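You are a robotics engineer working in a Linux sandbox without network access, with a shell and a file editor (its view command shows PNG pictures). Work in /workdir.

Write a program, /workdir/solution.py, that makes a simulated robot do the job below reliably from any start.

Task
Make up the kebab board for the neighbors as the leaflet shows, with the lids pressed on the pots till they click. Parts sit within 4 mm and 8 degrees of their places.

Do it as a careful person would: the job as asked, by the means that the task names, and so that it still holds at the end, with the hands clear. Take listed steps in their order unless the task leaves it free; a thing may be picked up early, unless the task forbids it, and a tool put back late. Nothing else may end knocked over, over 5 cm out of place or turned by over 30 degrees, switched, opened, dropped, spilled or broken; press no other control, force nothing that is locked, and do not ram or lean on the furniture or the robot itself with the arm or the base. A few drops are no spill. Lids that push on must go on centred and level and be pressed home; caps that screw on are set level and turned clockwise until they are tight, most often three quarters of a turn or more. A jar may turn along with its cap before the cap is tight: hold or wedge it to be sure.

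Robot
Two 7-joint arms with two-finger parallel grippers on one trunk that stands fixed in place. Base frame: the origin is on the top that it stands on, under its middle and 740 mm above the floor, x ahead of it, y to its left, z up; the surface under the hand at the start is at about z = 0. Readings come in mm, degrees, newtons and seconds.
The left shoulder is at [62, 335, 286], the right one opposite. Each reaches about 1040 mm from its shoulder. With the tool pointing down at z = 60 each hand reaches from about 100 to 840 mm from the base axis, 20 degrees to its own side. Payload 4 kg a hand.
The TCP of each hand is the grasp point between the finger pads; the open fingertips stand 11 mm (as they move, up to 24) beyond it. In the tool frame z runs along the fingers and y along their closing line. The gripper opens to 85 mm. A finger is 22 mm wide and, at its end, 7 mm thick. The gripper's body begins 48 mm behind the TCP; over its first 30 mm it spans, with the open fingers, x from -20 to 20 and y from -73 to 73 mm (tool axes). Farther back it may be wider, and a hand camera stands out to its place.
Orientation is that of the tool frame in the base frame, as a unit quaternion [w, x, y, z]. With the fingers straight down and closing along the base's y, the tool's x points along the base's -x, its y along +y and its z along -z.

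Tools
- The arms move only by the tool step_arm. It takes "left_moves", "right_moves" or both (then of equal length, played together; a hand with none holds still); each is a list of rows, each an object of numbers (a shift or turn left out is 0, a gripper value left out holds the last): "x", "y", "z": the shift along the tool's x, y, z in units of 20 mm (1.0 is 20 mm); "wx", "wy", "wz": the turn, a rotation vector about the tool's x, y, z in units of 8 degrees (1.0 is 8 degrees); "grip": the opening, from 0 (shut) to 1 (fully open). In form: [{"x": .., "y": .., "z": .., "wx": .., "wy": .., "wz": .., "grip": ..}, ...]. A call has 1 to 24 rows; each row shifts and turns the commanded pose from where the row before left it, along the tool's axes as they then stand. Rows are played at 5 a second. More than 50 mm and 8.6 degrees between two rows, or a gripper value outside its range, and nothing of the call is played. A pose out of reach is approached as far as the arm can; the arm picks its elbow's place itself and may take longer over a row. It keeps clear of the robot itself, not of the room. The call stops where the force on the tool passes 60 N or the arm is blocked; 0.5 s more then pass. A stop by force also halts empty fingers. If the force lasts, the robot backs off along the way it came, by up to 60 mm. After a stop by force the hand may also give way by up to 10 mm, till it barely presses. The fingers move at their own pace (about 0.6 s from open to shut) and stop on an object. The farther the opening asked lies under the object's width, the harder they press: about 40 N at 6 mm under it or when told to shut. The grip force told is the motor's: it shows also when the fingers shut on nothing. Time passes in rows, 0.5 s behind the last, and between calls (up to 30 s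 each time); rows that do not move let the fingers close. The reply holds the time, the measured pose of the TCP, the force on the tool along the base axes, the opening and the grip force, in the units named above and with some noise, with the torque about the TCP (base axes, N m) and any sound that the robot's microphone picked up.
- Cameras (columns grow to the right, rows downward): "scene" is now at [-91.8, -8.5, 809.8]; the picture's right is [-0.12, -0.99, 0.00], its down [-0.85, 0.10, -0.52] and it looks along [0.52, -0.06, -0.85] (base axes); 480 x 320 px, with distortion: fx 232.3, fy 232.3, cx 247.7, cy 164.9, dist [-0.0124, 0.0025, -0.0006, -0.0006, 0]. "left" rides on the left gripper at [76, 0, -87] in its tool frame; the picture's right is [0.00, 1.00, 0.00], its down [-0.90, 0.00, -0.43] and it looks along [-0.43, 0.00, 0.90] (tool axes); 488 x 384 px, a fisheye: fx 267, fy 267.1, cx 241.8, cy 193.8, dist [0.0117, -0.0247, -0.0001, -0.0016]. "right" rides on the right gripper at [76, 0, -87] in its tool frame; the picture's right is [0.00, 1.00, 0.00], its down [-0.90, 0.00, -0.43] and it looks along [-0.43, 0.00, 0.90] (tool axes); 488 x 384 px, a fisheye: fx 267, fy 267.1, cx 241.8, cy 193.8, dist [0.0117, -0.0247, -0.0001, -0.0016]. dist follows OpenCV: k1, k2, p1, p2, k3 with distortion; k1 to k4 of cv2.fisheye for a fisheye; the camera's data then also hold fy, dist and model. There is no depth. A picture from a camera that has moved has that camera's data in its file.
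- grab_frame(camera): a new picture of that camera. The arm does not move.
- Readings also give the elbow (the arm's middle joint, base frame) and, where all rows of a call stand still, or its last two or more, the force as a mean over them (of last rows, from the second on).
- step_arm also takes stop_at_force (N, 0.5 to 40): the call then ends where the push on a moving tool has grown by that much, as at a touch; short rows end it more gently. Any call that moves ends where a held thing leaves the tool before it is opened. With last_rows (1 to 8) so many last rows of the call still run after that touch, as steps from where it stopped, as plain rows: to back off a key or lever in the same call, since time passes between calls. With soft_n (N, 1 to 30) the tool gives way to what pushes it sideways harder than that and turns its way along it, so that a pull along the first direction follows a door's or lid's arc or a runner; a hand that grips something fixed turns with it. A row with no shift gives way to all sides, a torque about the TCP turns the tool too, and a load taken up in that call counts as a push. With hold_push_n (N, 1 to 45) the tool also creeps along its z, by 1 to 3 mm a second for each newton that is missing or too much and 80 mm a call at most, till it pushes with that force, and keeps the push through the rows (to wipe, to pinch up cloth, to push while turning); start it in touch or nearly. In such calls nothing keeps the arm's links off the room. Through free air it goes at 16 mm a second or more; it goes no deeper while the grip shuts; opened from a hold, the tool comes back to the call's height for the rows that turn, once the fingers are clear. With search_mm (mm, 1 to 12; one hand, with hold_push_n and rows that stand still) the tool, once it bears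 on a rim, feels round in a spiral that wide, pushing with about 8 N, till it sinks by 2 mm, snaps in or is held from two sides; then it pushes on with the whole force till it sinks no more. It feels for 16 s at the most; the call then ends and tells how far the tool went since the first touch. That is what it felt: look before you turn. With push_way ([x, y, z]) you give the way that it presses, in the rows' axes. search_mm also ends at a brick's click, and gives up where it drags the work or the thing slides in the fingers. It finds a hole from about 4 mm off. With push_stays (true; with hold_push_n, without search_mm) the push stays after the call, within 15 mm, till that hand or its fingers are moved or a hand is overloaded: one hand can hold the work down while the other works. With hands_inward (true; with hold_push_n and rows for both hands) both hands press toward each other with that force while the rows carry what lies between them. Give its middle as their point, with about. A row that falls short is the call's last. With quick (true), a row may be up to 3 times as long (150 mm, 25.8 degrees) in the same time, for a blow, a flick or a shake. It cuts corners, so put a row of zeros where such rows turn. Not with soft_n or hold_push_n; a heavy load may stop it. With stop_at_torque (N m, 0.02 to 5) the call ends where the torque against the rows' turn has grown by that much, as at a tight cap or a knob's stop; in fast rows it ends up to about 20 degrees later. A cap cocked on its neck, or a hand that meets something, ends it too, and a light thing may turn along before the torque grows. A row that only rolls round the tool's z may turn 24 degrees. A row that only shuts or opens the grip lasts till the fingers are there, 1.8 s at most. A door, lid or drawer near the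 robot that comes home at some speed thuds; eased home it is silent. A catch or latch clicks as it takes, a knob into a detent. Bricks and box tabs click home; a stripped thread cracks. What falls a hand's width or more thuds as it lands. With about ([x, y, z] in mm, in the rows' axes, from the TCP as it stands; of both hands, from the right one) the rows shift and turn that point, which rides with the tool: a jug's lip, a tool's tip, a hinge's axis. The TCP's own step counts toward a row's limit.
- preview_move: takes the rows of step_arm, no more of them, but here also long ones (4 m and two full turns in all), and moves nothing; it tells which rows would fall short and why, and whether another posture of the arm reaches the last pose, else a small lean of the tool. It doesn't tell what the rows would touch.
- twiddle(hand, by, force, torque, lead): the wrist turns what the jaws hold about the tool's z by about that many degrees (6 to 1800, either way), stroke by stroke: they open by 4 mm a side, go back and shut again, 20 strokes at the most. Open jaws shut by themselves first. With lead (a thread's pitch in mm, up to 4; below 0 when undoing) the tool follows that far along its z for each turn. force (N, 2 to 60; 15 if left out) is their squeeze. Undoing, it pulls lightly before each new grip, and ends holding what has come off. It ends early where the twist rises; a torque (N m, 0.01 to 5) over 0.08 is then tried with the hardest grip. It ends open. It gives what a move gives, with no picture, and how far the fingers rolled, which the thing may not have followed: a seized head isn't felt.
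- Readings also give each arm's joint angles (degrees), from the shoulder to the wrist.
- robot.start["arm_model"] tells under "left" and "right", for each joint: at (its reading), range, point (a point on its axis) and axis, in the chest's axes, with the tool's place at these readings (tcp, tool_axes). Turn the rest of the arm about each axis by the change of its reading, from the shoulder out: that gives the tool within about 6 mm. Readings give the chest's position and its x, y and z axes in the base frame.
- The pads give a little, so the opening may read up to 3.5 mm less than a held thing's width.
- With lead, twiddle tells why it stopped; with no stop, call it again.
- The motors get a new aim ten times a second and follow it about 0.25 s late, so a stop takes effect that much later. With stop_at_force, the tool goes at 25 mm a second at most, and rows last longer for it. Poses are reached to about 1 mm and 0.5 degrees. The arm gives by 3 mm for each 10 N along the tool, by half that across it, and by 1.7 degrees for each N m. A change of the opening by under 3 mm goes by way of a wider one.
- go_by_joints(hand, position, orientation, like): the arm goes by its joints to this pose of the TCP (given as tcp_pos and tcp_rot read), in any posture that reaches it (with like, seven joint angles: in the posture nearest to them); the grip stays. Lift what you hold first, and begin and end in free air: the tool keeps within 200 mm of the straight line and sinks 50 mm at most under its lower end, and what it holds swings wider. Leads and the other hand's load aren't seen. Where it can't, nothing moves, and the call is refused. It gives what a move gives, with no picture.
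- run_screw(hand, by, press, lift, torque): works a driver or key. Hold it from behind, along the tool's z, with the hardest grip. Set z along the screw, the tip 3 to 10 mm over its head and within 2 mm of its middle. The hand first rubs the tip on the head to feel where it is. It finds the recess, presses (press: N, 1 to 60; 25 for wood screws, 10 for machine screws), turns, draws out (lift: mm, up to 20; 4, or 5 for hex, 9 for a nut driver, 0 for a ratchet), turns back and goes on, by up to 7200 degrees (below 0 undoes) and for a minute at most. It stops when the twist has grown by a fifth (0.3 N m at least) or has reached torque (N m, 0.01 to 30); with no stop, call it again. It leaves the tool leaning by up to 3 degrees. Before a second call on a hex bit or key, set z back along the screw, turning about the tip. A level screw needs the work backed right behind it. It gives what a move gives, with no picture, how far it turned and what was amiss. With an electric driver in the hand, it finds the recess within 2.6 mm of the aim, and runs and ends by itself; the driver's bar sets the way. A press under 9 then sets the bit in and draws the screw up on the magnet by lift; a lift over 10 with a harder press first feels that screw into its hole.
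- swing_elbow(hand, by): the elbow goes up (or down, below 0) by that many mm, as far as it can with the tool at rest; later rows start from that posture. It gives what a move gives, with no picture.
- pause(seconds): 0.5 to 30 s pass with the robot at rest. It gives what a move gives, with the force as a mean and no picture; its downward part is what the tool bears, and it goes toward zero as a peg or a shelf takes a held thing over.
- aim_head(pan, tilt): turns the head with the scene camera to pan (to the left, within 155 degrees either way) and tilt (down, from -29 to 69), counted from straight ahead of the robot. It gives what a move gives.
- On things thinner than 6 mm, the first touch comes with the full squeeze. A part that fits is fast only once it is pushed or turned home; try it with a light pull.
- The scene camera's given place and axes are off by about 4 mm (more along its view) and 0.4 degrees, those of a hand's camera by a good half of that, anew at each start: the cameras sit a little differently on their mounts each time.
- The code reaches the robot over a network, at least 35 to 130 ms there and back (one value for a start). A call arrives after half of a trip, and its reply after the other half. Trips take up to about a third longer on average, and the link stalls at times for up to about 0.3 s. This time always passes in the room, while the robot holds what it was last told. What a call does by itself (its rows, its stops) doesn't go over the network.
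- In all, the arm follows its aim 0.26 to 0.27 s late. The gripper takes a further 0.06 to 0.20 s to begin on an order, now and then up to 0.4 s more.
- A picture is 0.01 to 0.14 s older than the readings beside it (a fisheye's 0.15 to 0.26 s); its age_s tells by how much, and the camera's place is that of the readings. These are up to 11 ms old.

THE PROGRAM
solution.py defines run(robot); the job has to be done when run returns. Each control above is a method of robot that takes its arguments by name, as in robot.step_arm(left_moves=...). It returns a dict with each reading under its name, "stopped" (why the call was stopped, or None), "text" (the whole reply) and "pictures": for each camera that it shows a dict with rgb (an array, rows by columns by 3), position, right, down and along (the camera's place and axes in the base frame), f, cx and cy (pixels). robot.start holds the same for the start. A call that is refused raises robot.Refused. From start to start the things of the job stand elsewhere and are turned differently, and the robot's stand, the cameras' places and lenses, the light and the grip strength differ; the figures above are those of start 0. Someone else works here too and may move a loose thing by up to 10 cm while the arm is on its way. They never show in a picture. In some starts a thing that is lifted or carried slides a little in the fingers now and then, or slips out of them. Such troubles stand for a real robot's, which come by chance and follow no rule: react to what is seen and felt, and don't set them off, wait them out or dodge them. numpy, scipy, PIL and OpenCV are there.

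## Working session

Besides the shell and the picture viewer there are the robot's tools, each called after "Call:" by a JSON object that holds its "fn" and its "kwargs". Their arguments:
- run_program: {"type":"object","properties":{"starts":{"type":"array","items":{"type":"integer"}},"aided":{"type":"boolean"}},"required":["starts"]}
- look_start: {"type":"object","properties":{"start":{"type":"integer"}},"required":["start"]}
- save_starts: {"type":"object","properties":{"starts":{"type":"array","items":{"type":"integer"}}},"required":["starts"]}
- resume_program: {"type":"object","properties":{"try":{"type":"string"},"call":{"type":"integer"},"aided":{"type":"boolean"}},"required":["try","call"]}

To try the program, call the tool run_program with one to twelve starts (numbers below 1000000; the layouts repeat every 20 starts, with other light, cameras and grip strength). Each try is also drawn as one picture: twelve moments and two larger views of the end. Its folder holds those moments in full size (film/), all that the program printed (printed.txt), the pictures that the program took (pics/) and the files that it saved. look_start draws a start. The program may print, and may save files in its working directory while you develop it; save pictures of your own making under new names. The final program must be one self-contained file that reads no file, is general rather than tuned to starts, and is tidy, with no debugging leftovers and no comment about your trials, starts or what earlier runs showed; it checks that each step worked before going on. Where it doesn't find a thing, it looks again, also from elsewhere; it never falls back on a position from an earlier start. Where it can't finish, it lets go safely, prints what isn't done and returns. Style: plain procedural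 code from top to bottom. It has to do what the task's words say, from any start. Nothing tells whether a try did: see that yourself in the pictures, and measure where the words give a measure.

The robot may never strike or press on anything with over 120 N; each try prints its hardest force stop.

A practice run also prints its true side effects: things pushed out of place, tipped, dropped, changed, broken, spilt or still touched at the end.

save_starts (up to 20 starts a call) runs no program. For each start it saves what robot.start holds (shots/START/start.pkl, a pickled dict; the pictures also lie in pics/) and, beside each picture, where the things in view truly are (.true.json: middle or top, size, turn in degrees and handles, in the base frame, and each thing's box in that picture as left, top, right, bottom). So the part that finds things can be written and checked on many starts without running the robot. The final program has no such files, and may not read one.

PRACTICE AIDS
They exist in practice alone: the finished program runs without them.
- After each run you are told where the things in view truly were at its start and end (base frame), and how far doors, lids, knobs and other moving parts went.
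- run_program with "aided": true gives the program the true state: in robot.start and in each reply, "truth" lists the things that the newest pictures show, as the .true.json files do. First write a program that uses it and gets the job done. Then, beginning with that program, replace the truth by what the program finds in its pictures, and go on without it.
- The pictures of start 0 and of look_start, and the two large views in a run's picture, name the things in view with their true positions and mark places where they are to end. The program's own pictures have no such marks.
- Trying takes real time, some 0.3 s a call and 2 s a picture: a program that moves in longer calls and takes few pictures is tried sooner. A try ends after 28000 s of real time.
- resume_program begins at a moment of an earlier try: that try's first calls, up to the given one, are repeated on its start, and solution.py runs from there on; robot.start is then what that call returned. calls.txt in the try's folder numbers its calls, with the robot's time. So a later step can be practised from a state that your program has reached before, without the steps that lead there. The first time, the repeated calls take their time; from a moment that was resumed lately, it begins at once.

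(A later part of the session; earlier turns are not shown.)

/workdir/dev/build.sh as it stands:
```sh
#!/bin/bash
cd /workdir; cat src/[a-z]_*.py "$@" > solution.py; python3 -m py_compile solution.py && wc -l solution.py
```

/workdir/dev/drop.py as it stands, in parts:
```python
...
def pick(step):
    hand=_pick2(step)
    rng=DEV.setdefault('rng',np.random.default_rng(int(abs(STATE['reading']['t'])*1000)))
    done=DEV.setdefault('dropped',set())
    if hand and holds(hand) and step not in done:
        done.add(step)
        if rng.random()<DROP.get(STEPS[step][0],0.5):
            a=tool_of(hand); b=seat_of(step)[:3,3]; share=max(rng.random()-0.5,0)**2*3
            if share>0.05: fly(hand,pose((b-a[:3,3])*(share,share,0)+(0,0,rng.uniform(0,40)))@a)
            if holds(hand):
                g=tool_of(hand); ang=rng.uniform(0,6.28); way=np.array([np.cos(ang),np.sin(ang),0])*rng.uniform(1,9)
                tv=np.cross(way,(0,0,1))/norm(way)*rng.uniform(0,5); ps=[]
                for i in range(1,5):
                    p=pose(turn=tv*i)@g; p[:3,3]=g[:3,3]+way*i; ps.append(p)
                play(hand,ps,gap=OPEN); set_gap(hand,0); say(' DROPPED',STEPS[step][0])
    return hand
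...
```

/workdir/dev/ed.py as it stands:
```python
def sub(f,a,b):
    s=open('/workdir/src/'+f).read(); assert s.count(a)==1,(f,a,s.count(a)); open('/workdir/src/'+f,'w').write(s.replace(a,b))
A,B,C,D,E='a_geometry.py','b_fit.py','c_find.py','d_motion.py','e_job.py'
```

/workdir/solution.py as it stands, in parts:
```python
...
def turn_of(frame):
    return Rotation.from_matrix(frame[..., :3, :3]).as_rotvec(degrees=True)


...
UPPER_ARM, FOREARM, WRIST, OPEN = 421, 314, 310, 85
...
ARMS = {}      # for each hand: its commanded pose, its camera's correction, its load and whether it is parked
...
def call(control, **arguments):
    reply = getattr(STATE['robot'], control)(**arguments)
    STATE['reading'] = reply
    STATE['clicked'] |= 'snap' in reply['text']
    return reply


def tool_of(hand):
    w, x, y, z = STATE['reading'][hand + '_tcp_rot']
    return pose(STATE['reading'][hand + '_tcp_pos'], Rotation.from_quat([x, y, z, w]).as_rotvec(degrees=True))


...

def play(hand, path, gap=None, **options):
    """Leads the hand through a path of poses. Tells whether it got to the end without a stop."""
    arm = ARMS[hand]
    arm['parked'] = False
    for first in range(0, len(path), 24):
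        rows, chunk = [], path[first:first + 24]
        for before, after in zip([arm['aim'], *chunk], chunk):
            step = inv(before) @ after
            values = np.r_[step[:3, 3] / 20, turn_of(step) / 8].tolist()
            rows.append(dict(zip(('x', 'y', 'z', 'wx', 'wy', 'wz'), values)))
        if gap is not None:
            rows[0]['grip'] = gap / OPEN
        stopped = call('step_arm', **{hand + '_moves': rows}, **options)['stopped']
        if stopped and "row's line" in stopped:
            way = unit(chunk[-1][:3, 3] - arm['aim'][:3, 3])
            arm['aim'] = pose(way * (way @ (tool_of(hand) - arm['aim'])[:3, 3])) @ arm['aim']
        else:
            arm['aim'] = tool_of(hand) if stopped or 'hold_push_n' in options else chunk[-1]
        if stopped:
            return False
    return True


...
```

```bash
cd /workdir && cat > /tmp/e8.py <<'EOF'
exec(open('/workdir/dev/ed.py').read())
sub(D,"def play(hand, path, gap=None, **options):","def play(hand, path, **options):")
sub(D,"""        if gap is not None:
            rows[0]['grip'] = gap / OPEN
""","")
EOF
python /tmp/e8.py; python - <<'EOF'
s=open('/workdir/dev/drop.py').read()
s=s.replace("play(hand,ps,gap=OPEN);","play_open(hand,ps);")+'''
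def play_open(hand,ps):
    rows=[]
    for a,b in zip([ARMS[hand]['aim'],*ps],ps):
        st=inv(a)@b; rows.append(dict(zip(('x','y','z','wx','wy','wz'),np.r_[st[:3,3]/20,turn_of(st)/8].tolist()),grip=1.0))
    ARMS[hand]['aim']=tool_of(hand) if call('step_arm',**{hand+'_moves':rows})['stopped'] else ps[-1]
'''
open('/workdir/dev/drop.py','w').write(s)
EOF
dev/build.sh; cp solution.py dev/final_1.py; grep -n -i "truth\|open(\|pickle\|import" solution.py
```

```text
1686 solution.py
9:import cv2
10:import numpy as np
11:from numpy.linalg import inv, norm
12:from scipy import ndimage
13:from scipy.spatial import ConvexHull
14:from scipy.spatial.transform import Rotation
```

```bash
cd /workdir; ls; wc -l solution.py; cmp solution.py dev/final_1.py && echo same; python3 -m py_compile solution.py && echo ok
```

```text
__pycache__
dev
out
pics
runs
shots
solution.py
src
start0
1686 solution.py
same
ok
```

Call:
{"fn": "run_program", "kwargs": {"starts": [48,49,50,51,52,53,54,55,56,57,58,59]}}

```text
start 48: the program ran to its end; ended at 981 s after 585 calls; force stops 0; side effects: none; picture: runs/021_start48/film.png
truly, at the start (base frame, mm): serving board middle [316.0, 97.0, 14.0], turned -90.0 degrees; skewer rest middle [531.0, 426.0, 31.0], turned -87.0 degrees; skewer rest middle [570.0, 428.0, 31.0], turned -87.0 degrees; lamb kebab middle [284.0, 556.0, 17.0], turned -5.0 degrees; lamb kebab middle [281.0, 504.0, 17.0], turned -4.0 degrees; lamb kebab middle [279.0, 451.0, 17.0], turned -2.0 degrees; lamb kebab middle [276.0, 398.0, 17.0], turned -1.0 degrees; rice pot middle [202.0, -184.0, 21.0], turned 45.0 degrees; toasted pita middle [458.0, -211.0, 47.0], turned -86.0 degrees; tzatziki pot middle [369.0, -379.0, 21.0], turned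 -63.0 degrees; toasted pita middle [464.0, -310.0, 47.0], turned -86.0 degrees; harissa pot middle [292.0, -183.0, 21.0], turned 42.0 degrees; toasted pita middle [471.0, -410.0, 47.0], turned -86.0 degrees; pot lid middle [187.0, -362.0, 5.0], turned 134.0 degrees; pot lid middle [349.0, -276.0, 5.0], turned 11.0 degrees; pot lid middle [598.0, -279.0, 5.0], turned -9.0 degrees
truly, at the end (base frame, mm): serving board middle [316.0, 97.0, 14.0], turned -90.0 degrees; skewer rest middle [392.0, 189.0, 39.0], turned -90.0 degrees; skewer rest middle [241.0, 189.0, 39.0], turned 90.0 degrees; lamb kebab middle [317.0, 114.0, 56.0], turned 0.0 degrees; lamb kebab middle [316.0, 164.0, 56.0], turned 0.0 degrees; lamb kebab middle [316.0, 214.0, 56.0], turned 0.0 degrees; lamb kebab middle [317.0, 264.0, 56.0], turned 0.0 degrees; rice pot middle [244.0, 38.0, 40.0], turned 40.0 degrees; toasted pita middle [388.0, -55.0, 47.0], turned -90.0 degrees; tzatziki pot middle [316.0, 38.0, 40.0], turned -11.0 degrees; toasted pita middle [244.0, -55.0, 47.0], turned -90.0 degrees; harissa pot middle [388.0, 38.0, 40.0], turned 26.0 degrees; toasted pita middle [315.0, -54.0, 47.0], turned 90.0 degrees; pot lid middle [388.0, 38.0, 59.0], turned -167.0 degrees; pot lid middle [316.0, 38.0, 59.0], turned 113.0 degrees; pot lid middle [244.0, 38.0, 59.0], turned 110.0 degrees
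The kebab board is made up.

start 49: the program ran to its end; ended at 886 s after 516 calls; force stops 0; side effects: none; picture: runs/021_start49/film.png
truly, at the start (base frame, mm): serving board middle [345.0, -10.0, 14.0], turned -87.0 degrees; skewer rest middle [569.0, 343.0, 31.0], turned -97.0 degrees; skewer rest middle [609.0, 338.0, 31.0], turned -97.0 degrees; lamb kebab middle [335.0, 412.0, 17.0], turned -2.0 degrees; lamb kebab middle [335.0, 359.0, 17.0], turned -1.0 degrees; lamb kebab middle [273.0, 291.0, 17.0], turned 178.0 degrees; lamb kebab middle [387.0, 486.0, 13.0], turned 168.0 degrees; rice pot middle [302.0, -489.0, 21.0], turned -88.0 degrees; toasted pita middle [496.0, -324.0, 47.0], turned -88.0 degrees; tzatziki pot middle [388.0, -410.0, 21.0], turned 47.0 degrees; toasted pita middle [500.0, -424.0, 47.0], turned -88.0 degrees; harissa pot middle [358.0, -306.0, 21.0], turned 127.0 degrees; toasted pita middle [504.0, -524.0, 47.0], turned -88.0 degrees; pot lid middle [140.0, -234.0, 5.0], turned 108.0 degrees; pot lid middle [225.0, -404.0, 5.0], turned 169.0 degrees; pot lid middle [627.0, -400.0, 5.0], turned 131.0 degrees
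truly, at the end (base frame, mm): serving board middle [345.0, -10.0, 14.0], turned -87.0 degrees; skewer rest middle [416.0, 86.0, 39.0], turned -87.0 degrees; skewer rest middle [267.0, 79.0, 39.0], turned -87.0 degrees; lamb kebab middle [341.0, 107.0, 56.0], turned 3.0 degrees; lamb kebab middle [343.0, 57.0, 56.0], turned 3.0 degrees; lamb kebab middle [338.0, 157.0, 56.0], turned 3.0 degrees; lamb kebab middle [344.0, 7.0, 56.0], turned 3.0 degrees; rice pot middle [276.0, -72.0, 40.0], turned -80.0 degrees; toasted pita middle [281.0, -166.0, 47.0], turned -87.0 degrees; tzatziki pot middle [348.0, -69.0, 40.0], turned 89.0 degrees; toasted pita middle [352.0, -162.0, 47.0], turned 93.0 degrees; harissa pot middle [420.0, -68.0, 40.0], turned -161.0 degrees; toasted pita middle [424.0, -159.0, 47.0], turned -87.0 degrees; pot lid middle [420.0, -68.0, 59.0], turned 117.0 degrees; pot lid middle [348.0, -69.0, 59.0], turned -178.0 degrees; pot lid middle [276.0, -72.0, 59.0], turned -110.0 degrees
The kebab board is made up.

start 50: the program ran to its end; ended at 922 s after 541 calls; force stops 0; side effects: none; picture: runs/021_start50/film.png
truly, at the start (base frame, mm): serving board middle [330.0, 84.0, 14.0], turned -89.0 degrees; skewer rest middle [517.0, 443.0, 31.0], turned -98.0 degrees; skewer rest middle [556.0, 437.0, 31.0], turned -98.0 degrees; lamb kebab middle [280.0, 534.0, 17.0], turned -6.0 degrees; lamb kebab middle [323.0, 467.0, 17.0], turned -11.0 degrees; lamb kebab middle [313.0, 415.0, 17.0], turned -10.0 degrees; lamb kebab middle [303.0, 363.0, 17.0], turned -8.0 degrees; rice pot middle [565.0, -285.0, 21.0], turned -79.0 degrees; toasted pita middle [452.0, -200.0, 47.0], turned -86.0 degrees; tzatziki pot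 middle [203.0, -358.0, 21.0], turned -176.0 degrees; toasted pita middle [459.0, -300.0, 47.0], turned -86.0 degrees; harissa pot middle [133.0, -217.0, 21.0], turned -144.0 degrees; toasted pita middle [467.0, -400.0, 47.0], turned -86.0 degrees; pot lid middle [309.0, -409.0, 5.0], turned -55.0 degrees; pot lid middle [244.0, -220.0, 5.0], turned 7.0 degrees; pot lid middle [343.0, -217.0, 5.0], turned 5.0 degrees
truly, at the end (base frame, mm): serving board middle [330.0, 84.0, 14.0], turned -89.0 degrees; skewer rest middle [404.0, 177.0, 39.0], turned -89.0 degrees; skewer rest middle [254.0, 175.0, 39.0], turned -89.0 degrees; lamb kebab middle [330.0, 101.0, 56.0], turned 1.0 degrees; lamb kebab middle [330.0, 151.0, 56.0], turned 1.0 degrees; lamb kebab middle [329.0, 201.0, 56.0], turned 1.0 degrees; lamb kebab middle [328.0, 251.0, 56.0], turned 1.0 degrees; rice pot middle [259.0, 21.0, 40.0], turned -43.0 degrees; toasted pita middle [405.0, -67.0, 47.0], turned -89.0 degrees; tzatziki pot middle [332.0, 22.0, 40.0], turned 134.0 degrees; toasted pita middle [332.0, -69.0, 47.0], turned -89.0 degrees; harissa pot middle [405.0, 25.0, 40.0], turned -123.0 degrees; toasted pita middle [261.0, -69.0, 47.0], turned 91.0 degrees; pot lid middle [405.0, 25.0, 59.0], turned -24.0 degrees; pot lid middle [332.0, 22.0, 59.0], turned 9.0 degrees; pot lid middle [259.0, 21.0, 59.0], turned 36.0 degrees
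The kebab board is made up.

start 51: the program ran to its end; ended at 952 s after 534 calls; force stops 0; side effects: none; picture: runs/021_start51/film.png
truly, at the start (base frame, mm): serving board middle [283.0, -207.0, 14.0], turned 99.0 degrees; skewer rest middle [505.0, 180.0, 31.0], turned -90.0 degrees; skewer rest middle [545.0, 180.0, 31.0], turned -90.0 degrees; lamb kebab middle [429.0, 334.0, 13.0], turned 2.0 degrees; lamb kebab middle [286.0, 206.0, 17.0], turned -180.0 degrees; lamb kebab middle [317.0, 124.0, 17.0], turned 2.0 degrees; lamb kebab middle [318.0, 71.0, 17.0], turned 3.0 degrees; rice pot middle [377.0, -574.0, 21.0], turned -45.0 degrees; toasted pita middle [470.0, -440.0, 47.0], turned -90.0 degrees; tzatziki pot middle [169.0, -545.0, 21.0], turned -131.0 degrees; toasted pita middle [470.0, -540.0, 47.0], turned -90.0 degrees; harissa pot middle [260.0, -521.0, 21.0], turned 63.0 degrees; toasted pita middle [470.0, -640.0, 47.0], turned -90.0 degrees; pot lid middle [592.0, -499.0, 5.0], turned -178.0 degrees; pot lid middle [559.0, -639.0, 5.0], turned 174.0 degrees; pot lid middle [353.0, -679.0, 5.0], turned -20.0 degrees
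truly, at the end (base frame, mm): serving board middle [283.0, -207.0, 14.0], turned 99.0 degrees; skewer rest middle [224.0, -311.0, 39.0], turned -81.0 degrees; skewer rest middle [373.0, -286.0, 39.0], turned -81.0 degrees; lamb kebab middle [286.0, -225.0, 56.0], turned -171.0 degrees; lamb kebab middle [302.0, -323.0, 56.0], turned -171.0 degrees; lamb kebab middle [311.0, -372.0, 56.0], turned -171.0 degrees; lamb kebab middle [294.0, -274.0, 56.0], turned -171.0 degrees; rice pot middle [345.0, -136.0, 40.0], turned 10.0 degrees; toasted pita middle [258.0, -58.0, 47.0], turned -81.0 degrees; tzatziki pot middle [274.0, -147.0, 40.0], turned -95.0 degrees; toasted pita middle [330.0, -46.0, 47.0], turned -81.0 degrees; harissa pot middle [203.0, -159.0, 40.0], turned 171.0 degrees; toasted pita middle [188.0, -68.0, 47.0], turned 99.0 degrees; pot lid middle [274.0, -147.0, 59.0], turned -138.0 degrees; pot lid middle [203.0, -159.0, 59.0], turned -12.0 degrees; pot lid middle [345.0, -136.0, 59.0], turned 44.0 degrees
The kebab board is made up.

start 52: the program ran to its end; ended at 847 s after 516 calls; force stops 0; side effects: none; picture: runs/021_start52/film.png
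truly, at the start (base frame, mm): serving board middle [348.0, 79.0, 14.0], turned -93.0 degrees; skewer rest middle [511.0, 486.0, 31.0], turned -110.0 degrees; skewer rest middle [549.0, 473.0, 31.0], turned -110.0 degrees; lamb kebab middle [318.0, 571.0, 17.0], turned 170.0 degrees; lamb kebab middle [302.0, 505.0, 17.0], turned 1.0 degrees; lamb kebab middle [303.0, 452.0, 17.0], turned 2.0 degrees; lamb kebab middle [305.0, 399.0, 17.0], turned 4.0 degrees; rice pot middle [351.0, -288.0, 21.0], turned -70.0 degrees; toasted pita middle [536.0, -209.0, 47.0], turned -105.0 degrees; tzatziki pot middle [321.0, -399.0, 21.0], turned 39.0 degrees; toasted pita middle [510.0, -305.0, 47.0], turned -105.0 degrees; harissa pot middle [146.0, -231.0, 21.0], turned -129.0 degrees; toasted pita middle [483.0, -401.0, 47.0], turned -105.0 degrees; pot lid middle [170.0, -134.0, 5.0], turned 15.0 degrees; pot lid middle [216.0, -361.0, 5.0], turned -77.0 degrees; pot lid middle [252.0, -234.0, 5.0], turned 98.0 degrees
truly, at the end (base frame, mm): serving board middle [348.0, 79.0, 14.0], turned -93.0 degrees; skewer rest middle [279.0, 174.0, 39.0], turned 87.0 degrees; skewer rest middle [429.0, 167.0, 39.0], turned -93.0 degrees; lamb kebab middle [351.0, 146.0, 56.0], turned -3.0 degrees; lamb kebab middle [349.0, 96.0, 56.0], turned -3.0 degrees; lamb kebab middle [358.0, 245.0, 56.0], turned -3.0 degrees; lamb kebab middle [355.0, 196.0, 56.0], turned -3.0 degrees; rice pot middle [274.0, 23.0, 40.0], turned -125.0 degrees; toasted pita middle [268.0, -68.0, 47.0], turned 87.0 degrees; tzatziki pot middle [346.0, 18.0, 40.0], turned -4.0 degrees; toasted pita middle [340.0, -73.0, 47.0], turned -93.0 degrees; harissa pot middle [418.0, 15.0, 40.0], turned -75.0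 degrees; toasted pita middle [411.0, -77.0, 47.0], turned -93.0 degrees; pot lid middle [346.0, 18.0, 59.0], turned 66.0 degrees; pot lid middle [418.0, 15.0, 59.0], turned -111.0 degrees; pot lid middle [274.0, 23.0, 59.0], turned 141.0 degrees
The kebab board is made up.

start 53: the program ran to its end; ended at 889 s after 518 calls; force stops 0; side effects: none; picture: runs/021_start53/film.png
truly, at the start (base frame, mm): serving board middle [299.0, -33.0, 14.0], turned -91.0 degrees; skewer rest middle [568.0, 323.0, 31.0], turned -71.0 degrees; skewer rest middle [606.0, 337.0, 31.0], turned -71.0 degrees; lamb kebab middle [331.0, 474.0, 13.0], turned 169.0 degrees; lamb kebab middle [273.0, 366.0, 17.0], turned -13.0 degrees; lamb kebab middle [261.0, 314.0, 17.0], turned -12.0 degrees; lamb kebab middle [250.0, 263.0, 17.0], turned -11.0 degrees; rice pot middle [270.0, -534.0, 21.0], turned 146.0 degrees; toasted pita middle [472.0, -309.0, 47.0], turned -88.0 degrees; tzatziki pot middle [239.0, -396.0, 21.0], turned -68.0 degrees; toasted pita middle [476.0, -409.0, 47.0], turned -88.0 degrees; harissa pot middle [575.0, -319.0, 21.0], turned 117.0 degrees; toasted pita middle [480.0, -509.0, 47.0], turned -88.0 degrees; pot lid middle [344.0, -325.0, 5.0], turned -125.0 degrees; pot lid middle [365.0, -440.0, 5.0], turned -81.0 degrees; pot lid middle [223.0, -307.0, 5.0], turned 4.0 degrees
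truly, at the end (base frame, mm): serving board middle [299.0, -33.0, 14.0], turned -91.0 degrees; skewer rest middle [375.0, 58.0, 39.0], turned -91.0 degrees; skewer rest middle [225.0, 61.0, 39.0], turned 89.0 degrees; lamb kebab middle [300.0, -16.0, 56.0], turned -1.0 degrees; lamb kebab middle [302.0, 134.0, 56.0], turned -1.0 degrees; lamb kebab middle [301.0, 84.0, 56.0], turned -1.0 degrees; lamb kebab middle [301.0, 34.0, 56.0], turned -1.0 degrees; rice pot middle [226.0, -92.0, 40.0], turned 179.0 degrees; toasted pita middle [226.0, -184.0, 47.0], turned 89.0 degrees; tzatziki pot middle [299.0, -94.0, 40.0], turned -89.0 degrees; toasted pita middle [298.0, -186.0, 47.0], turned -91.0 degrees; harissa pot middle [370.0, -94.0, 40.0], turned 152.0 degrees; toasted pita middle [369.0, -186.0, 47.0], turned -91.0 degrees; pot lid middle [299.0, -94.0, 59.0], turned -118.0 degrees; pot lid middle [226.0, -92.0, 59.0], turned 79.0 degrees; pot lid middle [370.0, -94.0, 59.0], turned 55.0 degrees
The kebab board is made up.

start 54: the program ran to its end; ended at 914 s after 538 calls; force stops 0; side effects: none; picture: runs/021_start54/film.png
truly, at the start (base frame, mm): serving board middle [274.0, 35.0, 14.0], turned -87.0 degrees; skewer rest middle [471.0, 420.0, 31.0], turned -99.0 degrees; skewer rest middle [511.0, 414.0, 31.0], turned -99.0 degrees; lamb kebab middle [213.0, 501.0, 17.0], turned 9.0 degrees; lamb kebab middle [247.0, 431.0, 17.0], turned 3.0 degrees; lamb kebab middle [251.0, 378.0, 17.0], turned 5.0 degrees; lamb kebab middle [255.0, 326.0, 17.0], turned 6.0 degrees; rice pot middle [321.0, -488.0, 21.0], turned 24.0 degrees; toasted pita middle [429.0, -260.0, 47.0], turned -85.0 degrees; tzatziki pot middle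 [625.0, -380.0, 21.0], turned 101.0 degrees; toasted pita middle [438.0, -359.0, 47.0], turned -85.0 degrees; harissa pot middle [322.0, -225.0, 21.0], turned 65.0 degrees; toasted pita middle [446.0, -459.0, 47.0], turned -85.0 degrees; pot lid middle [196.0, -374.0, 5.0], turned 180.0 degrees; pot lid middle [293.0, -319.0, 5.0], turned -115.0 degrees; pot lid middle [65.0, -162.0, 5.0], turned 89.0 degrees
truly, at the end (base frame, mm): serving board middle [274.0, 35.0, 14.0], turned -87.0 degrees; skewer rest middle [194.0, 123.0, 39.0], turned -87.0 degrees; skewer rest middle [343.0, 131.0, 39.0], turned -87.0 degrees; lamb kebab middle [266.0, 202.0, 56.0], turned 3.0 degrees; lamb kebab middle [273.0, 52.0, 56.0], turned 3.0 degrees; lamb kebab middle [271.0, 102.0, 56.0], turned 3.0 degrees; lamb kebab middle [269.0, 152.0, 56.0], turned 3.0 degrees; rice pot middle [207.0, -29.0, 40.0], turned -123.0 degrees; toasted pita middle [355.0, -113.0, 47.0], turned -87.0 degrees; tzatziki pot middle [278.0, -25.0, 40.0], turned 105.0 degrees; toasted pita middle [283.0, -116.0, 47.0], turned 94.0 degrees; harissa pot middle [348.0, -21.0, 40.0], turned 44.0 degrees; toasted pita middle [212.0, -121.0, 47.0], turned -87.0 degrees; pot lid middle [278.0, -25.0, 59.0], turned 123.0 degrees; pot lid middle [207.0, -29.0, 59.0], turned -104.0 degrees; pot lid middle [348.0, -21.0, 59.0], turned 162.0 degrees
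The kebab board is made up.

start 55: the program ran to its end; ended at 905 s after 523 calls; force stops 0; side effects: none; picture: runs/021_start55/film.png
truly, at the start (base frame, mm): serving board middle [299.0, -231.0, 14.0], turned -91.0 degrees; skewer rest middle [526.0, 134.0, 31.0], turned -97.0 degrees; skewer rest middle [566.0, 129.0, 31.0], turned -97.0 degrees; lamb kebab middle [307.0, 295.0, 13.0], turned -176.0 degrees; lamb kebab middle [227.0, 144.0, 17.0], turned -2.0 degrees; lamb kebab middle [225.0, 91.0, 17.0], turned -1.0 degrees; lamb kebab middle [223.0, 38.0, 17.0], turned 1.0 degrees; rice pot middle [130.0, -666.0, 21.0], turned -157.0 degrees; toasted pita middle [466.0, -529.0, 47.0], turned -87.0 degrees; tzatziki pot middle [366.0, -719.0, 21.0], turned -83.0 degrees; toasted pita middle [470.0, -629.0, 47.0], turned -87.0 degrees; harissa pot middle [347.0, -597.0, 21.0], turned -76.0 degrees; toasted pita middle [475.0, -729.0, 47.0], turned -87.0 degrees; pot lid middle [127.0, -459.0, 5.0], turned 77.0 degrees; pot lid middle [589.0, -682.0, 5.0], turned 50.0 degrees; pot lid middle [377.0, -499.0, 5.0], turned 72.0 degrees
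truly, at the end (base frame, mm): serving board middle [299.0, -231.0, 14.0], turned -91.0 degrees; skewer rest middle [375.0, -141.0, 39.0], turned -91.0 degrees; skewer rest middle [225.0, -138.0, 39.0], turned 89.0 degrees; lamb kebab middle [303.0, -64.0, 56.0], turned -1.0 degrees; lamb kebab middle [301.0, -114.0, 56.0], turned -1.0 degrees; lamb kebab middle [301.0, -164.0, 56.0], turned -1.0 degrees; lamb kebab middle [300.0, -214.0, 56.0], turned -1.0 degrees; rice pot middle [227.0, -290.0, 40.0], turned -162.0 degrees; toasted pita middle [368.0, -385.0, 47.0], turned -91.0 degrees; tzatziki pot middle [299.0, -290.0, 40.0], turned -60.0 degrees; toasted pita middle [296.0, -384.0, 47.0], turned -91.0 degrees; harissa pot middle [370.0, -291.0, 40.0], turned -47.0 degrees; toasted pita middle [224.0, -382.0, 47.0], turned 89.0 degrees; pot lid middle [370.0, -291.0, 59.0], turned 87.0 degrees; pot lid middle [299.0, -290.0, 59.0], turned -33.0 degrees; pot lid middle [227.0, -290.0, 59.0], turned -178.0 degrees
The kebab board is made up.

start 56: the program ran to its end; ended at 846 s after 510 calls; force stops 0; side effects: none; picture: runs/021_start56/film.png
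truly, at the start (base frame, mm): serving board middle [328.0, -115.0, 14.0], turned -84.0 degrees; skewer rest middle [449.0, 263.0, 31.0], turned -105.0 degrees; skewer rest middle [488.0, 253.0, 31.0], turned -105.0 degrees; lamb kebab middle [251.0, 348.0, 17.0], turned 3.0 degrees; lamb kebab middle [256.0, 295.0, 17.0], turned 5.0 degrees; lamb kebab middle [260.0, 242.0, 17.0], turned 6.0 degrees; lamb kebab middle [265.0, 190.0, 17.0], turned 8.0 degrees; rice pot middle [556.0, -429.0, 21.0], turned 4.0 degrees; toasted pita middle [481.0, -414.0, 47.0], turned -92.0 degrees; tzatziki pot middle [246.0, -563.0, 21.0], turned 117.0 degrees; toasted pita middle [478.0, -514.0, 47.0], turned -92.0 degrees; harissa pot middle [168.0, -386.0, 21.0], turned -86.0 degrees; toasted pita middle [474.0, -614.0, 47.0], turned -92.0 degrees; pot lid middle [367.0, -494.0, 5.0], turned -83.0 degrees; pot lid middle [140.0, -486.0, 5.0], turned 122.0 degrees; pot lid middle [318.0, -388.0, 5.0], turned -170.0 degrees
truly, at the end (base frame, mm): serving board middle [328.0, -115.0, 14.0], turned -84.0 degrees; skewer rest middle [393.0, -15.0, 39.0], turned -84.0 degrees; skewer rest middle [244.0, -31.0, 39.0], turned -84.0 degrees; lamb kebab middle [311.0, 52.0, 56.0], turned 6.0 degrees; lamb kebab middle [318.0, 2.0, 56.0], turned 6.0 degrees; lamb kebab middle [321.0, -48.0, 56.0], turned 6.0 degrees; lamb kebab middle [325.0, -98.0, 56.0], turned 6.0 degrees; rice pot middle [265.0, -183.0, 40.0], turned 102.0 degrees; toasted pita middle [416.0, -259.0, 47.0], turned -84.0 degrees; tzatziki pot middle [335.0, -176.0, 40.0], turned -77.0 degrees; toasted pita middle [345.0, -267.0, 47.0], turned -84.0 degrees; harissa pot middle [407.0, -167.0, 40.0], turned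 -86.0 degrees; toasted pita middle [273.0, -274.0, 47.0], turned -84.0 degrees; pot lid middle [335.0, -176.0, 59.0], turned 7.0 degrees; pot lid middle [407.0, -167.0, 59.0], turned 134.0 degrees; pot lid middle [265.0, -183.0, 59.0], turned 155.0 degrees
The kebab board is made up.

start 57: the program ran to its end; ended at 877 s after 514 calls; force stops 0; side effects: none; picture: runs/021_start57/film.png
truly, at the start (base frame, mm): serving board middle [340.0, -20.0, 14.0], turned -90.0 degrees; skewer rest middle [504.0, 381.0, 31.0], turned -86.0 degrees; skewer rest middle [544.0, 384.0, 31.0], turned -86.0 degrees; lamb kebab middle [311.0, 483.0, 14.0], turned -15.0 degrees; lamb kebab middle [316.0, 367.0, 17.0], turned -12.0 degrees; lamb kebab middle [306.0, 315.0, 17.0], turned -11.0 degrees; lamb kebab middle [295.0, 263.0, 17.0], turned -9.0 degrees; rice pot middle [150.0, -442.0, 21.0], turned -13.0 degrees; toasted pita middle [541.0, -315.0, 47.0], turned -102.0 degrees; tzatziki pot middle [188.0, -536.0, 21.0], turned -156.0 degrees; toasted pita middle [520.0, -412.0, 47.0], turned -102.0 degrees; harissa pot middle [172.0, -203.0, 21.0], turned -26.0 degrees; toasted pita middle [500.0, -510.0, 47.0], turned -102.0 degrees; pot lid middle [388.0, -472.0, 5.0], turned -74.0 degrees; pot lid middle [328.0, -380.0, 5.0], turned 92.0 degrees; pot lid middle [335.0, -285.0, 5.0], turned -109.0 degrees
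truly, at the end (base frame, mm): serving board middle [340.0, -20.0, 14.0], turned -90.0 degrees; skewer rest middle [265.0, 72.0, 39.0], turned -90.0 degrees; skewer rest middle [416.0, 72.0, 39.0], turned -90.0 degrees; lamb kebab middle [341.0, -3.0, 56.0], turned 0.0 degrees; lamb kebab middle [341.0, 47.0, 56.0], turned 0.0 degrees; lamb kebab middle [340.0, 147.0, 56.0], turned 0.0 degrees; lamb kebab middle [342.0, 97.0, 56.0], turned 0.0 degrees; rice pot middle [268.0, -81.0, 40.0], turned -45.0 degrees; toasted pita middle [412.0, -172.0, 47.0], turned -90.0 degrees; tzatziki pot middle [341.0, -82.0, 40.0], turned -159.0 degrees; toasted pita middle [341.0, -171.0, 47.0], turned 90.0 degrees; harissa pot middle [411.0, -80.0, 40.0], turned 22.0 degrees; toasted pita middle [269.0, -172.0, 47.0], turned -90.0 degrees; pot lid middle [411.0, -80.0, 59.0], turned 45.0 degrees; pot lid middle [341.0, -82.0, 59.0], turned 37.0 degrees; pot lid middle [268.0, -81.0, 59.0], turned -112.0 degrees
The kebab board is made up.

start 58: the program ran to its end; ended at 904 s after 529 calls; force stops 0; side effects: none; picture: runs/021_start58/film.png
truly, at the start (base frame, mm): serving board middle [249.0, -73.0, 14.0], turned -85.0 degrees; skewer rest middle [447.0, 270.0, 31.0], turned -88.0 degrees; skewer rest middle [487.0, 271.0, 31.0], turned -88.0 degrees; lamb kebab middle [303.0, 425.0, 14.0], turned -162.0 degrees; lamb kebab middle [274.0, 304.0, 17.0], turned 1.0 degrees; lamb kebab middle [275.0, 251.0, 17.0], turned 2.0 degrees; lamb kebab middle [276.0, 198.0, 17.0], turned 3.0 degrees; rice pot middle [205.0, -461.0, 21.0], turned 131.0 degrees; toasted pita middle [387.0, -396.0, 47.0], turned -89.0 degrees; tzatziki pot middle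 [313.0, -339.0, 21.0], turned 167.0 degrees; toasted pita middle [389.0, -496.0, 47.0], turned -89.0 degrees; harissa pot middle [494.0, -384.0, 21.0], turned 106.0 degrees; toasted pita middle [391.0, -596.0, 47.0], turned -89.0 degrees; pot lid middle [114.0, -556.0, 5.0], turned 172.0 degrees; pot lid middle [535.0, -479.0, 5.0], turned -85.0 degrees; pot lid middle [188.0, -363.0, 5.0], turned -101.0 degrees
truly, at the end (base frame, mm): serving board middle [249.0, -73.0, 14.0], turned -85.0 degrees; skewer rest middle [314.0, 26.0, 39.0], turned -85.0 degrees; skewer rest middle [165.0, 12.0, 39.0], turned -85.0 degrees; lamb kebab middle [233.0, 93.0, 56.0], turned 5.0 degrees; lamb kebab middle [238.0, 44.0, 56.0], turned 5.0 degrees; lamb kebab middle [243.0, -6.0, 56.0], turned 5.0 degrees; lamb kebab middle [246.0, -56.0, 56.0], turned 5.0 degrees; rice pot middle [183.0, -139.0, 40.0], turned 76.0 degrees; toasted pita middle [264.0, -224.0, 47.0], turned 95.0 degrees; tzatziki pot middle [254.0, -133.0, 40.0], turned -167.0 degrees; toasted pita middle [334.0, -218.0, 47.0], turned -85.0 degrees; harissa pot middle [325.0, -125.0, 40.0], turned 156.0 degrees; toasted pita middle [191.0, -232.0, 47.0], turned -84.0 degrees; pot lid middle [254.0, -133.0, 59.0], turned -120.0 degrees; pot lid middle [183.0, -139.0, 59.0], turned 47.0 degrees; pot lid middle [325.0, -125.0, 59.0], turned -129.0 degrees
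The kebab board is made up.

start 59: the program ran to its end; ended at 887 s after 551 calls; force stops 0; side effects: none; picture: runs/021_start59/film.png
truly, at the start (base frame, mm): serving board middle [313.0, 80.0, 14.0], turned -83.0 degrees; skewer rest middle [572.0, 433.0, 31.0], turned -71.0 degrees; skewer rest middle [610.0, 446.0, 31.0], turned -71.0 degrees; lamb kebab middle [335.0, 512.0, 17.0], turned -2.0 degrees; lamb kebab middle [335.0, 459.0, 17.0], turned -1.0 degrees; lamb kebab middle [347.0, 578.0, 13.0], turned -175.0 degrees; lamb kebab middle [335.0, 353.0, 17.0], turned 2.0 degrees; rice pot middle [285.0, -202.0, 21.0], turned -87.0 degrees; toasted pita middle [473.0, -192.0, 47.0], turned -92.0 degrees; tzatziki pot middle [188.0, -453.0, 21.0], turned -162.0 degrees; toasted pita middle [469.0, -292.0, 47.0], turned -92.0 degrees; harissa pot middle [163.0, -225.0, 21.0], turned 18.0 degrees; toasted pita middle [465.0, -392.0, 47.0], turned -92.0 degrees; pot lid middle [577.0, -287.0, 5.0], turned 33.0 degrees; pot lid middle [386.0, -324.0, 5.0], turned 86.0 degrees; pot lid middle [76.0, -214.0, 5.0], turned 169.0 degrees
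truly, at the end (base frame, mm): serving board middle [313.0, 80.0, 14.0], turned -83.0 degrees; skewer rest middle [375.0, 181.0, 39.0], turned -83.0 degrees; skewer rest middle [227.0, 163.0, 39.0], turned 97.0 degrees; lamb kebab middle [293.0, 247.0, 56.0], turned 7.0 degrees; lamb kebab middle [304.0, 147.0, 56.0], turned 7.0 degrees; lamb kebab middle [312.0, 98.0, 56.0], turned 7.0 degrees; lamb kebab middle [300.0, 197.0, 56.0], turned 7.0 degrees; rice pot middle [251.0, 12.0, 40.0], turned -103.0 degrees; toasted pita middle [404.0, -62.0, 47.0], turned -83.0 degrees; tzatziki pot middle [319.0, 20.0, 40.0], turned 141.0 degrees; toasted pita middle [332.0, -71.0, 47.0], turned -83.0 degrees; harissa pot middle [392.0, 30.0, 40.0], turned 12.0 degrees; toasted pita middle [261.0, -79.0, 47.0], turned 97.0 degrees; pot lid middle [392.0, 30.0, 59.0], turned 74.0 degrees; pot lid middle [251.0, 12.0, 59.0], turned 8.0 degrees; pot lid middle [319.0, 20.0, 59.0], turned -132.0 degrees
The kebab board is made up.
```

```bash
cd /workdir; ls runs/021_start48; cat runs/021_start48/printed.txt; head -5 runs/021_start48/calls.txt; cat dev/chk.py | head -70
```

```text
calls.txt
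film
film.png
pics
printed.txt
solution.py
The kebab board is made up.
1 4.0 s go_by_joints
2 9.1 s go_by_joints
3 10.3 s aim_head
4 11.4 s pause
5 11.4 s grab_frame
exec(open('/workdir/dev/lib.py').read())
def check(T):
    b=[t for t in T if t['name']=='serving board'][0]; B=tpose(b); worst=(0,''); wa=(0,'')
    for s,(k,P) in enumerate(STEPS):
        P=B@P; c=[t for t in T if NAMES.get(t['name'])==k]
        if not c: worst=max(worst,(999,k)); continue
        t=min(c,key=lambda t:apart(tpose(t),P)); per=360 if k=='kebab' else 180
        a=abs((t['yaw']-turn_of(P)[2]+per/2)%per-per/2) if k in('rest','kebab','pita') else 0
        if k!='kebab': a=max(a,t.get('tilt',0))
        worst=max(worst,(apart(tpose(t),P),k)); wa=max(wa,(a,k))
    return '%.1f mm %s, %.0f deg %s'%(*worst,*wa)
for d in sorted(glob.glob(f'/workdir/runs/{sys.argv[1]}_*')):
    T={}
    for f in sorted(glob.glob(d+'/p[0-9]*.pkl'))[-6:]:
        for t in pickle.load(open(f,'rb'))['truth']: T[t['name'],tuple(t['centre'])]=t
    log=open(d+'/log.txt').read()
    print(d[-11:],check(list(T.values())),{k:log.count(k) for k in('left the tool','DROPPED','SEARCH','IDENTIFY','DRAG','HAND OVER','pick -> None','grasp -> False','deliver -> False','NOT SITTING','REFUSED','locate board','GAVE UP') if log.count(k)-(k=='locate board')},log.split('\n')[-2][-22:])
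```

View /workdir/runs/021_start48/film.png

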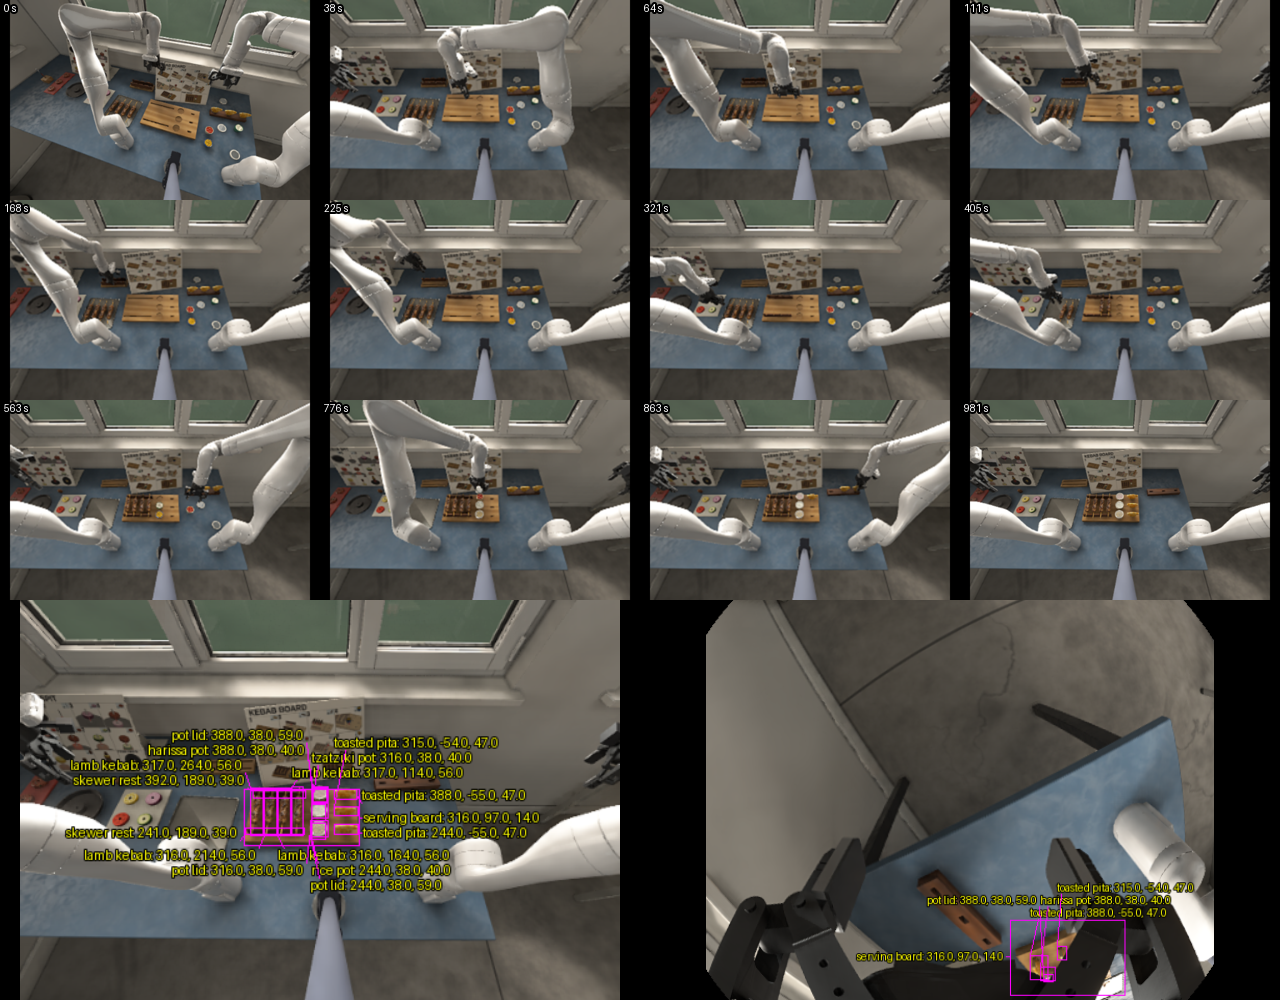

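```bash
cd /workdir; cat > dev/ends.py <<'EOF'
import numpy as np, sys, itertools
# order: board; 2 rests; 4 kebabs; rice, pita, tzatziki, pita, harissa, pita; 3 lids   (x y z yaw)
KINDS='rest rest kebab kebab kebab kebab rice pita tzatziki pita harissa pita lid lid lid'.split()
REF={'rest':[(-92,75,39),(-92,-75,39)],'kebab':[(u,0,56) for u in(-17,-67,-117,-167)],'rice':[(60,-72,40)],'tzatziki':[(60,0,40)],
     'harissa':[(60,72,40)],'pita':[(152.2,v,47) for v in(-72,0,72)],'lid':[(60,v,59) for v in(-72,0,72)]}
def check(name,text):
    rows=np.array([[float(x) for x in r.split()] for r in text.split(';')]); b=rows[0]
    def errs(yaw):
        c,s=np.cos(np.radians(yaw)),np.sin(np.radians(yaw)); out=[]; used=set()
        for k,r in zip(KINDS,rows[1:]):
            d=r[:2]-b[:2]; p=np.array([c*d[0]+s*d[1],-s*d[0]+c*d[1],r[2]])
            j=int(np.argmin([np.linalg.norm(p-q) for q in REF[k]])); used.add((k,j))
            per=360 if k=='kebab' else 180; want=b[3]+(90 if k=='kebab' else 0)
            a=abs((r[3]-want+per/2)%per-per/2) if k in('rest','kebab','pita') else 0
            out.append((np.linalg.norm(p-REF[k][j]),k,a))
        assert len(used)==15
        return out
    e=errs(b[3]); lo=min((max(errs(b[3]+d))[0]) for d in np.linspace(-.5,.5,11)); hi=max((max(errs(b[3]+d))[0]) for d in np.linspace(-.5,.5,11))
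    print(name,'worst %.1f mm (%s)'%max(e)[:2],'range over yaw rounding %.1f-%.1f'%(lo,hi),'worst angle',max(x[2] for x in e))
for line in open(sys.argv[1]):
    if line.strip(): check(*line.split(':'))
EOF
cat > dev/ends021.txt <<'EOF'
48:316 97 14 -90;392 189 39 -90;241 189 39 90;317 114 56 0;316 164 56 0;316 214 56 0;317 264 56 0;244 38 40 40;388 -55 47 -90;316 38 40 -11;244 -55 47 -90;388 38 40 26;315 -54 47 90;388 38 59 0;316 38 59 0;244 38 59 0
49:345 -10 14 -87;416 86 39 -87;267 79 39 -87;341 107 56 3;343 57 56 3;338 157 56 3;344 7 56 3;276 -72 40 0;281 -166 47 -87;348 -69 40 0;352 -162 47 93;420 -68 40 0;424 -159 47 -87;420 -68 59 0;348 -69 59 0;276 -72 59 0
50:330 84 14 -89;404 177 39 -89;254 175 39 -89;330 101 56 1;330 151 56 1;329 201 56 1;328 251 56 1;259 21 40 0;405 -67 47 -89;332 22 40 0;332 -69 47 -89;405 25 40 0;261 -69 47 91;405 25 59 0;332 22 59 0;259 21 59 0
51:283 -207 14 99;224 -311 39 -81;373 -286 39 -81;286 -225 56 -171;302 -323 56 -171;311 -372 56 -171;294 -274 56 -171;345 -136 40 0;258 -58 47 -81;274 -147 40 0;330 -46 47 -81;203 -159 40 0;188 -68 47 99;274 -147 59 0;203 -159 59 0;345 -136 59 0
52:348 79 14 -93;279 174 39 87;429 167 39 -93;351 146 56 -3;349 96 56 -3;358 245 56 -3;355 196 56 -3;274 23 40 0;268 -68 47 87;346 18 40 0;340 -73 47 -93;418 15 40 0;411 -77 47 -93;346 18 59 0;418 15 59 0;274 23 59 0
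53:299 -33 14 -91;375 58 39 -91;225 61 39 89;300 -16 56 -1;302 134 56 -1;301 84 56 -1;301 34 56 -1;226 -92 40 0;226 -184 47 89;299 -94 40 0;298 -186 47 -91;370 -94 40 0;369 -186 47 -91;299 -94 59 0;226 -92 59 0;370 -94 59 0
54:274 35 14 -87;194 123 39 -87;343 131 39 -87;266 202 56 3;273 52 56 3;271 102 56 3;269 152 56 3;207 -29 40 0;355 -113 47 -87;278 -25 40 0;283 -116 47 94;348 -21 40 0;212 -121 47 -87;278 -25 59 0;207 -29 59 0;348 -21 59 0
55:299 -231 14 -91;375 -141 39 -91;225 -138 39 89;303 -64 56 -1;301 -114 56 -1;301 -164 56 -1;300 -214 56 -1;227 -290 40 0;368 -385 47 -91;299 -290 40 0;296 -384 47 -91;370 -291 40 0;224 -382 47 89;370 -291 59 0;299 -290 59 0;227 -290 59 0
56:328 -115 14 -84;393 -15 39 -84;244 -31 39 -84;311 52 56 6;318 2 56 6;321 -48 56 6;325 -98 56 6;265 -183 40 0;416 -259 47 -84;335 -176 40 0;345 -267 47 -84;407 -167 40 0;273 -274 47 -84;335 -176 59 0;407 -167 59 0;265 -183 59 0
57:340 -20 14 -90;265 72 39 -90;416 72 39 -90;341 -3 56 0;341 47 56 0;340 147 56 0;342 97 56 0;268 -81 40 0;412 -172 47 -90;341 -82 40 0;341 -171 47 90;411 -80 40 0;269 -172 47 -90;411 -80 59 0;341 -82 59 0;268 -81 59 0
58:249 -73 14 -85;314 26 39 -85;165 12 39 -85;233 93 56 5;238 44 56 5;243 -6 56 5;246 -56 56 5;183 -139 40 0;264 -224 47 95;254 -133 40 0;334 -218 47 -85;325 -125 40 0;191 -232 47 -84;254 -133 59 0;183 -139 59 0;325 -125 59 0
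59:313 80 14 -83;375 181 39 -83;227 163 39 97;293 247 56 7;304 147 56 7;312 98 56 7;300 197 56 7;251 12 40 0;404 -62 47 -83;319 20 40 0;332 -71 47 -83;392 30 40 0;261 -79 47 97;392 30 59 0;251 12 59 0;319 20 59 0
EOF
python3 dev/ends.py dev/ends021.txt
for d in runs/021_*; do echo $d $(awk '{print $4}' $d/calls.txt | sort | uniq -c | tr '\n' ' '); done
grep -hv -E '^[0-9]+ [0-9.]+ s [a-z_]+$' runs/021_*/calls.txt | head -20
```

```text
48 worst 1.6 mm (pita) range over yaw rounding 1.3-2.6 worst angle 0.0
49 worst 2.1 mm (kebab) range over yaw rounding 1.4-3.2 worst angle 0.0
50 worst 2.2 mm (tzatziki) range over yaw rounding 2.1-2.5 worst angle 0.0
51 worst 1.9 mm (kebab) range over yaw rounding 1.2-3.3 worst angle 0.0
52 worst 1.6 mm (tzatziki) range over yaw rounding 1.6-2.8 worst angle 0.0
53 worst 1.8 mm (pita) range over yaw rounding 1.2-3.1 worst angle 0.0
54 worst 2.0 mm (pita) range over yaw rounding 1.5-3.4 worst angle 1.0
55 worst 1.4 mm (tzatziki) range over yaw rounding 1.4-2.5 worst angle 0.0
56 worst 2.5 mm (rice) range over yaw rounding 2.5-3.3 worst angle 0.0
57 worst 2.2 mm (tzatziki) range over yaw rounding 2.2-3.0 worst angle 0.0
58 worst 1.9 mm (rest) range over yaw rounding 1.6-3.1 worst angle 1.0
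59 worst 2.2 mm (rice) range over yaw rounding 2.0-2.8 worst angle 0.0
runs/021_start48 1 aim_head 90 go_by_joints 114 grab_frame 114 pause 266 step_arm
runs/021_start49 1 aim_head 75 go_by_joints 101 grab_frame 101 pause 238 step_arm
runs/021_start50 1 aim_head 76 go_by_joints 108 grab_frame 108 pause 248 step_arm
runs/021_start51 1 aim_head 89 go_by_joints 103 grab_frame 103 pause 238 step_arm
runs/021_start52 1 aim_head 73 go_by_joints 102 grab_frame 102 pause 238 step_arm
runs/021_start53 1 aim_head 77 go_by_joints 101 grab_frame 101 pause 238 step_arm
runs/021_start54 1 aim_head 81 go_by_joints 109 grab_frame 109 pause 238 step_arm
runs/021_start55 1 aim_head 70 go_by_joints 105 grab_frame 105 pause 242 step_arm
runs/021_start56 1 aim_head 69 go_by_joints 101 grab_frame 101 pause 238 step_arm
runs/021_start57 1 aim_head 73 go_by_joints 101 grab_frame 101 pause 238 step_arm
runs/021_start58 1 aim_head 80 go_by_joints 102 grab_frame 102 pause 244 step_arm
runs/021_start59 1 aim_head 70 go_by_joints 109 grab_frame 109 pause 262 step_arm
```

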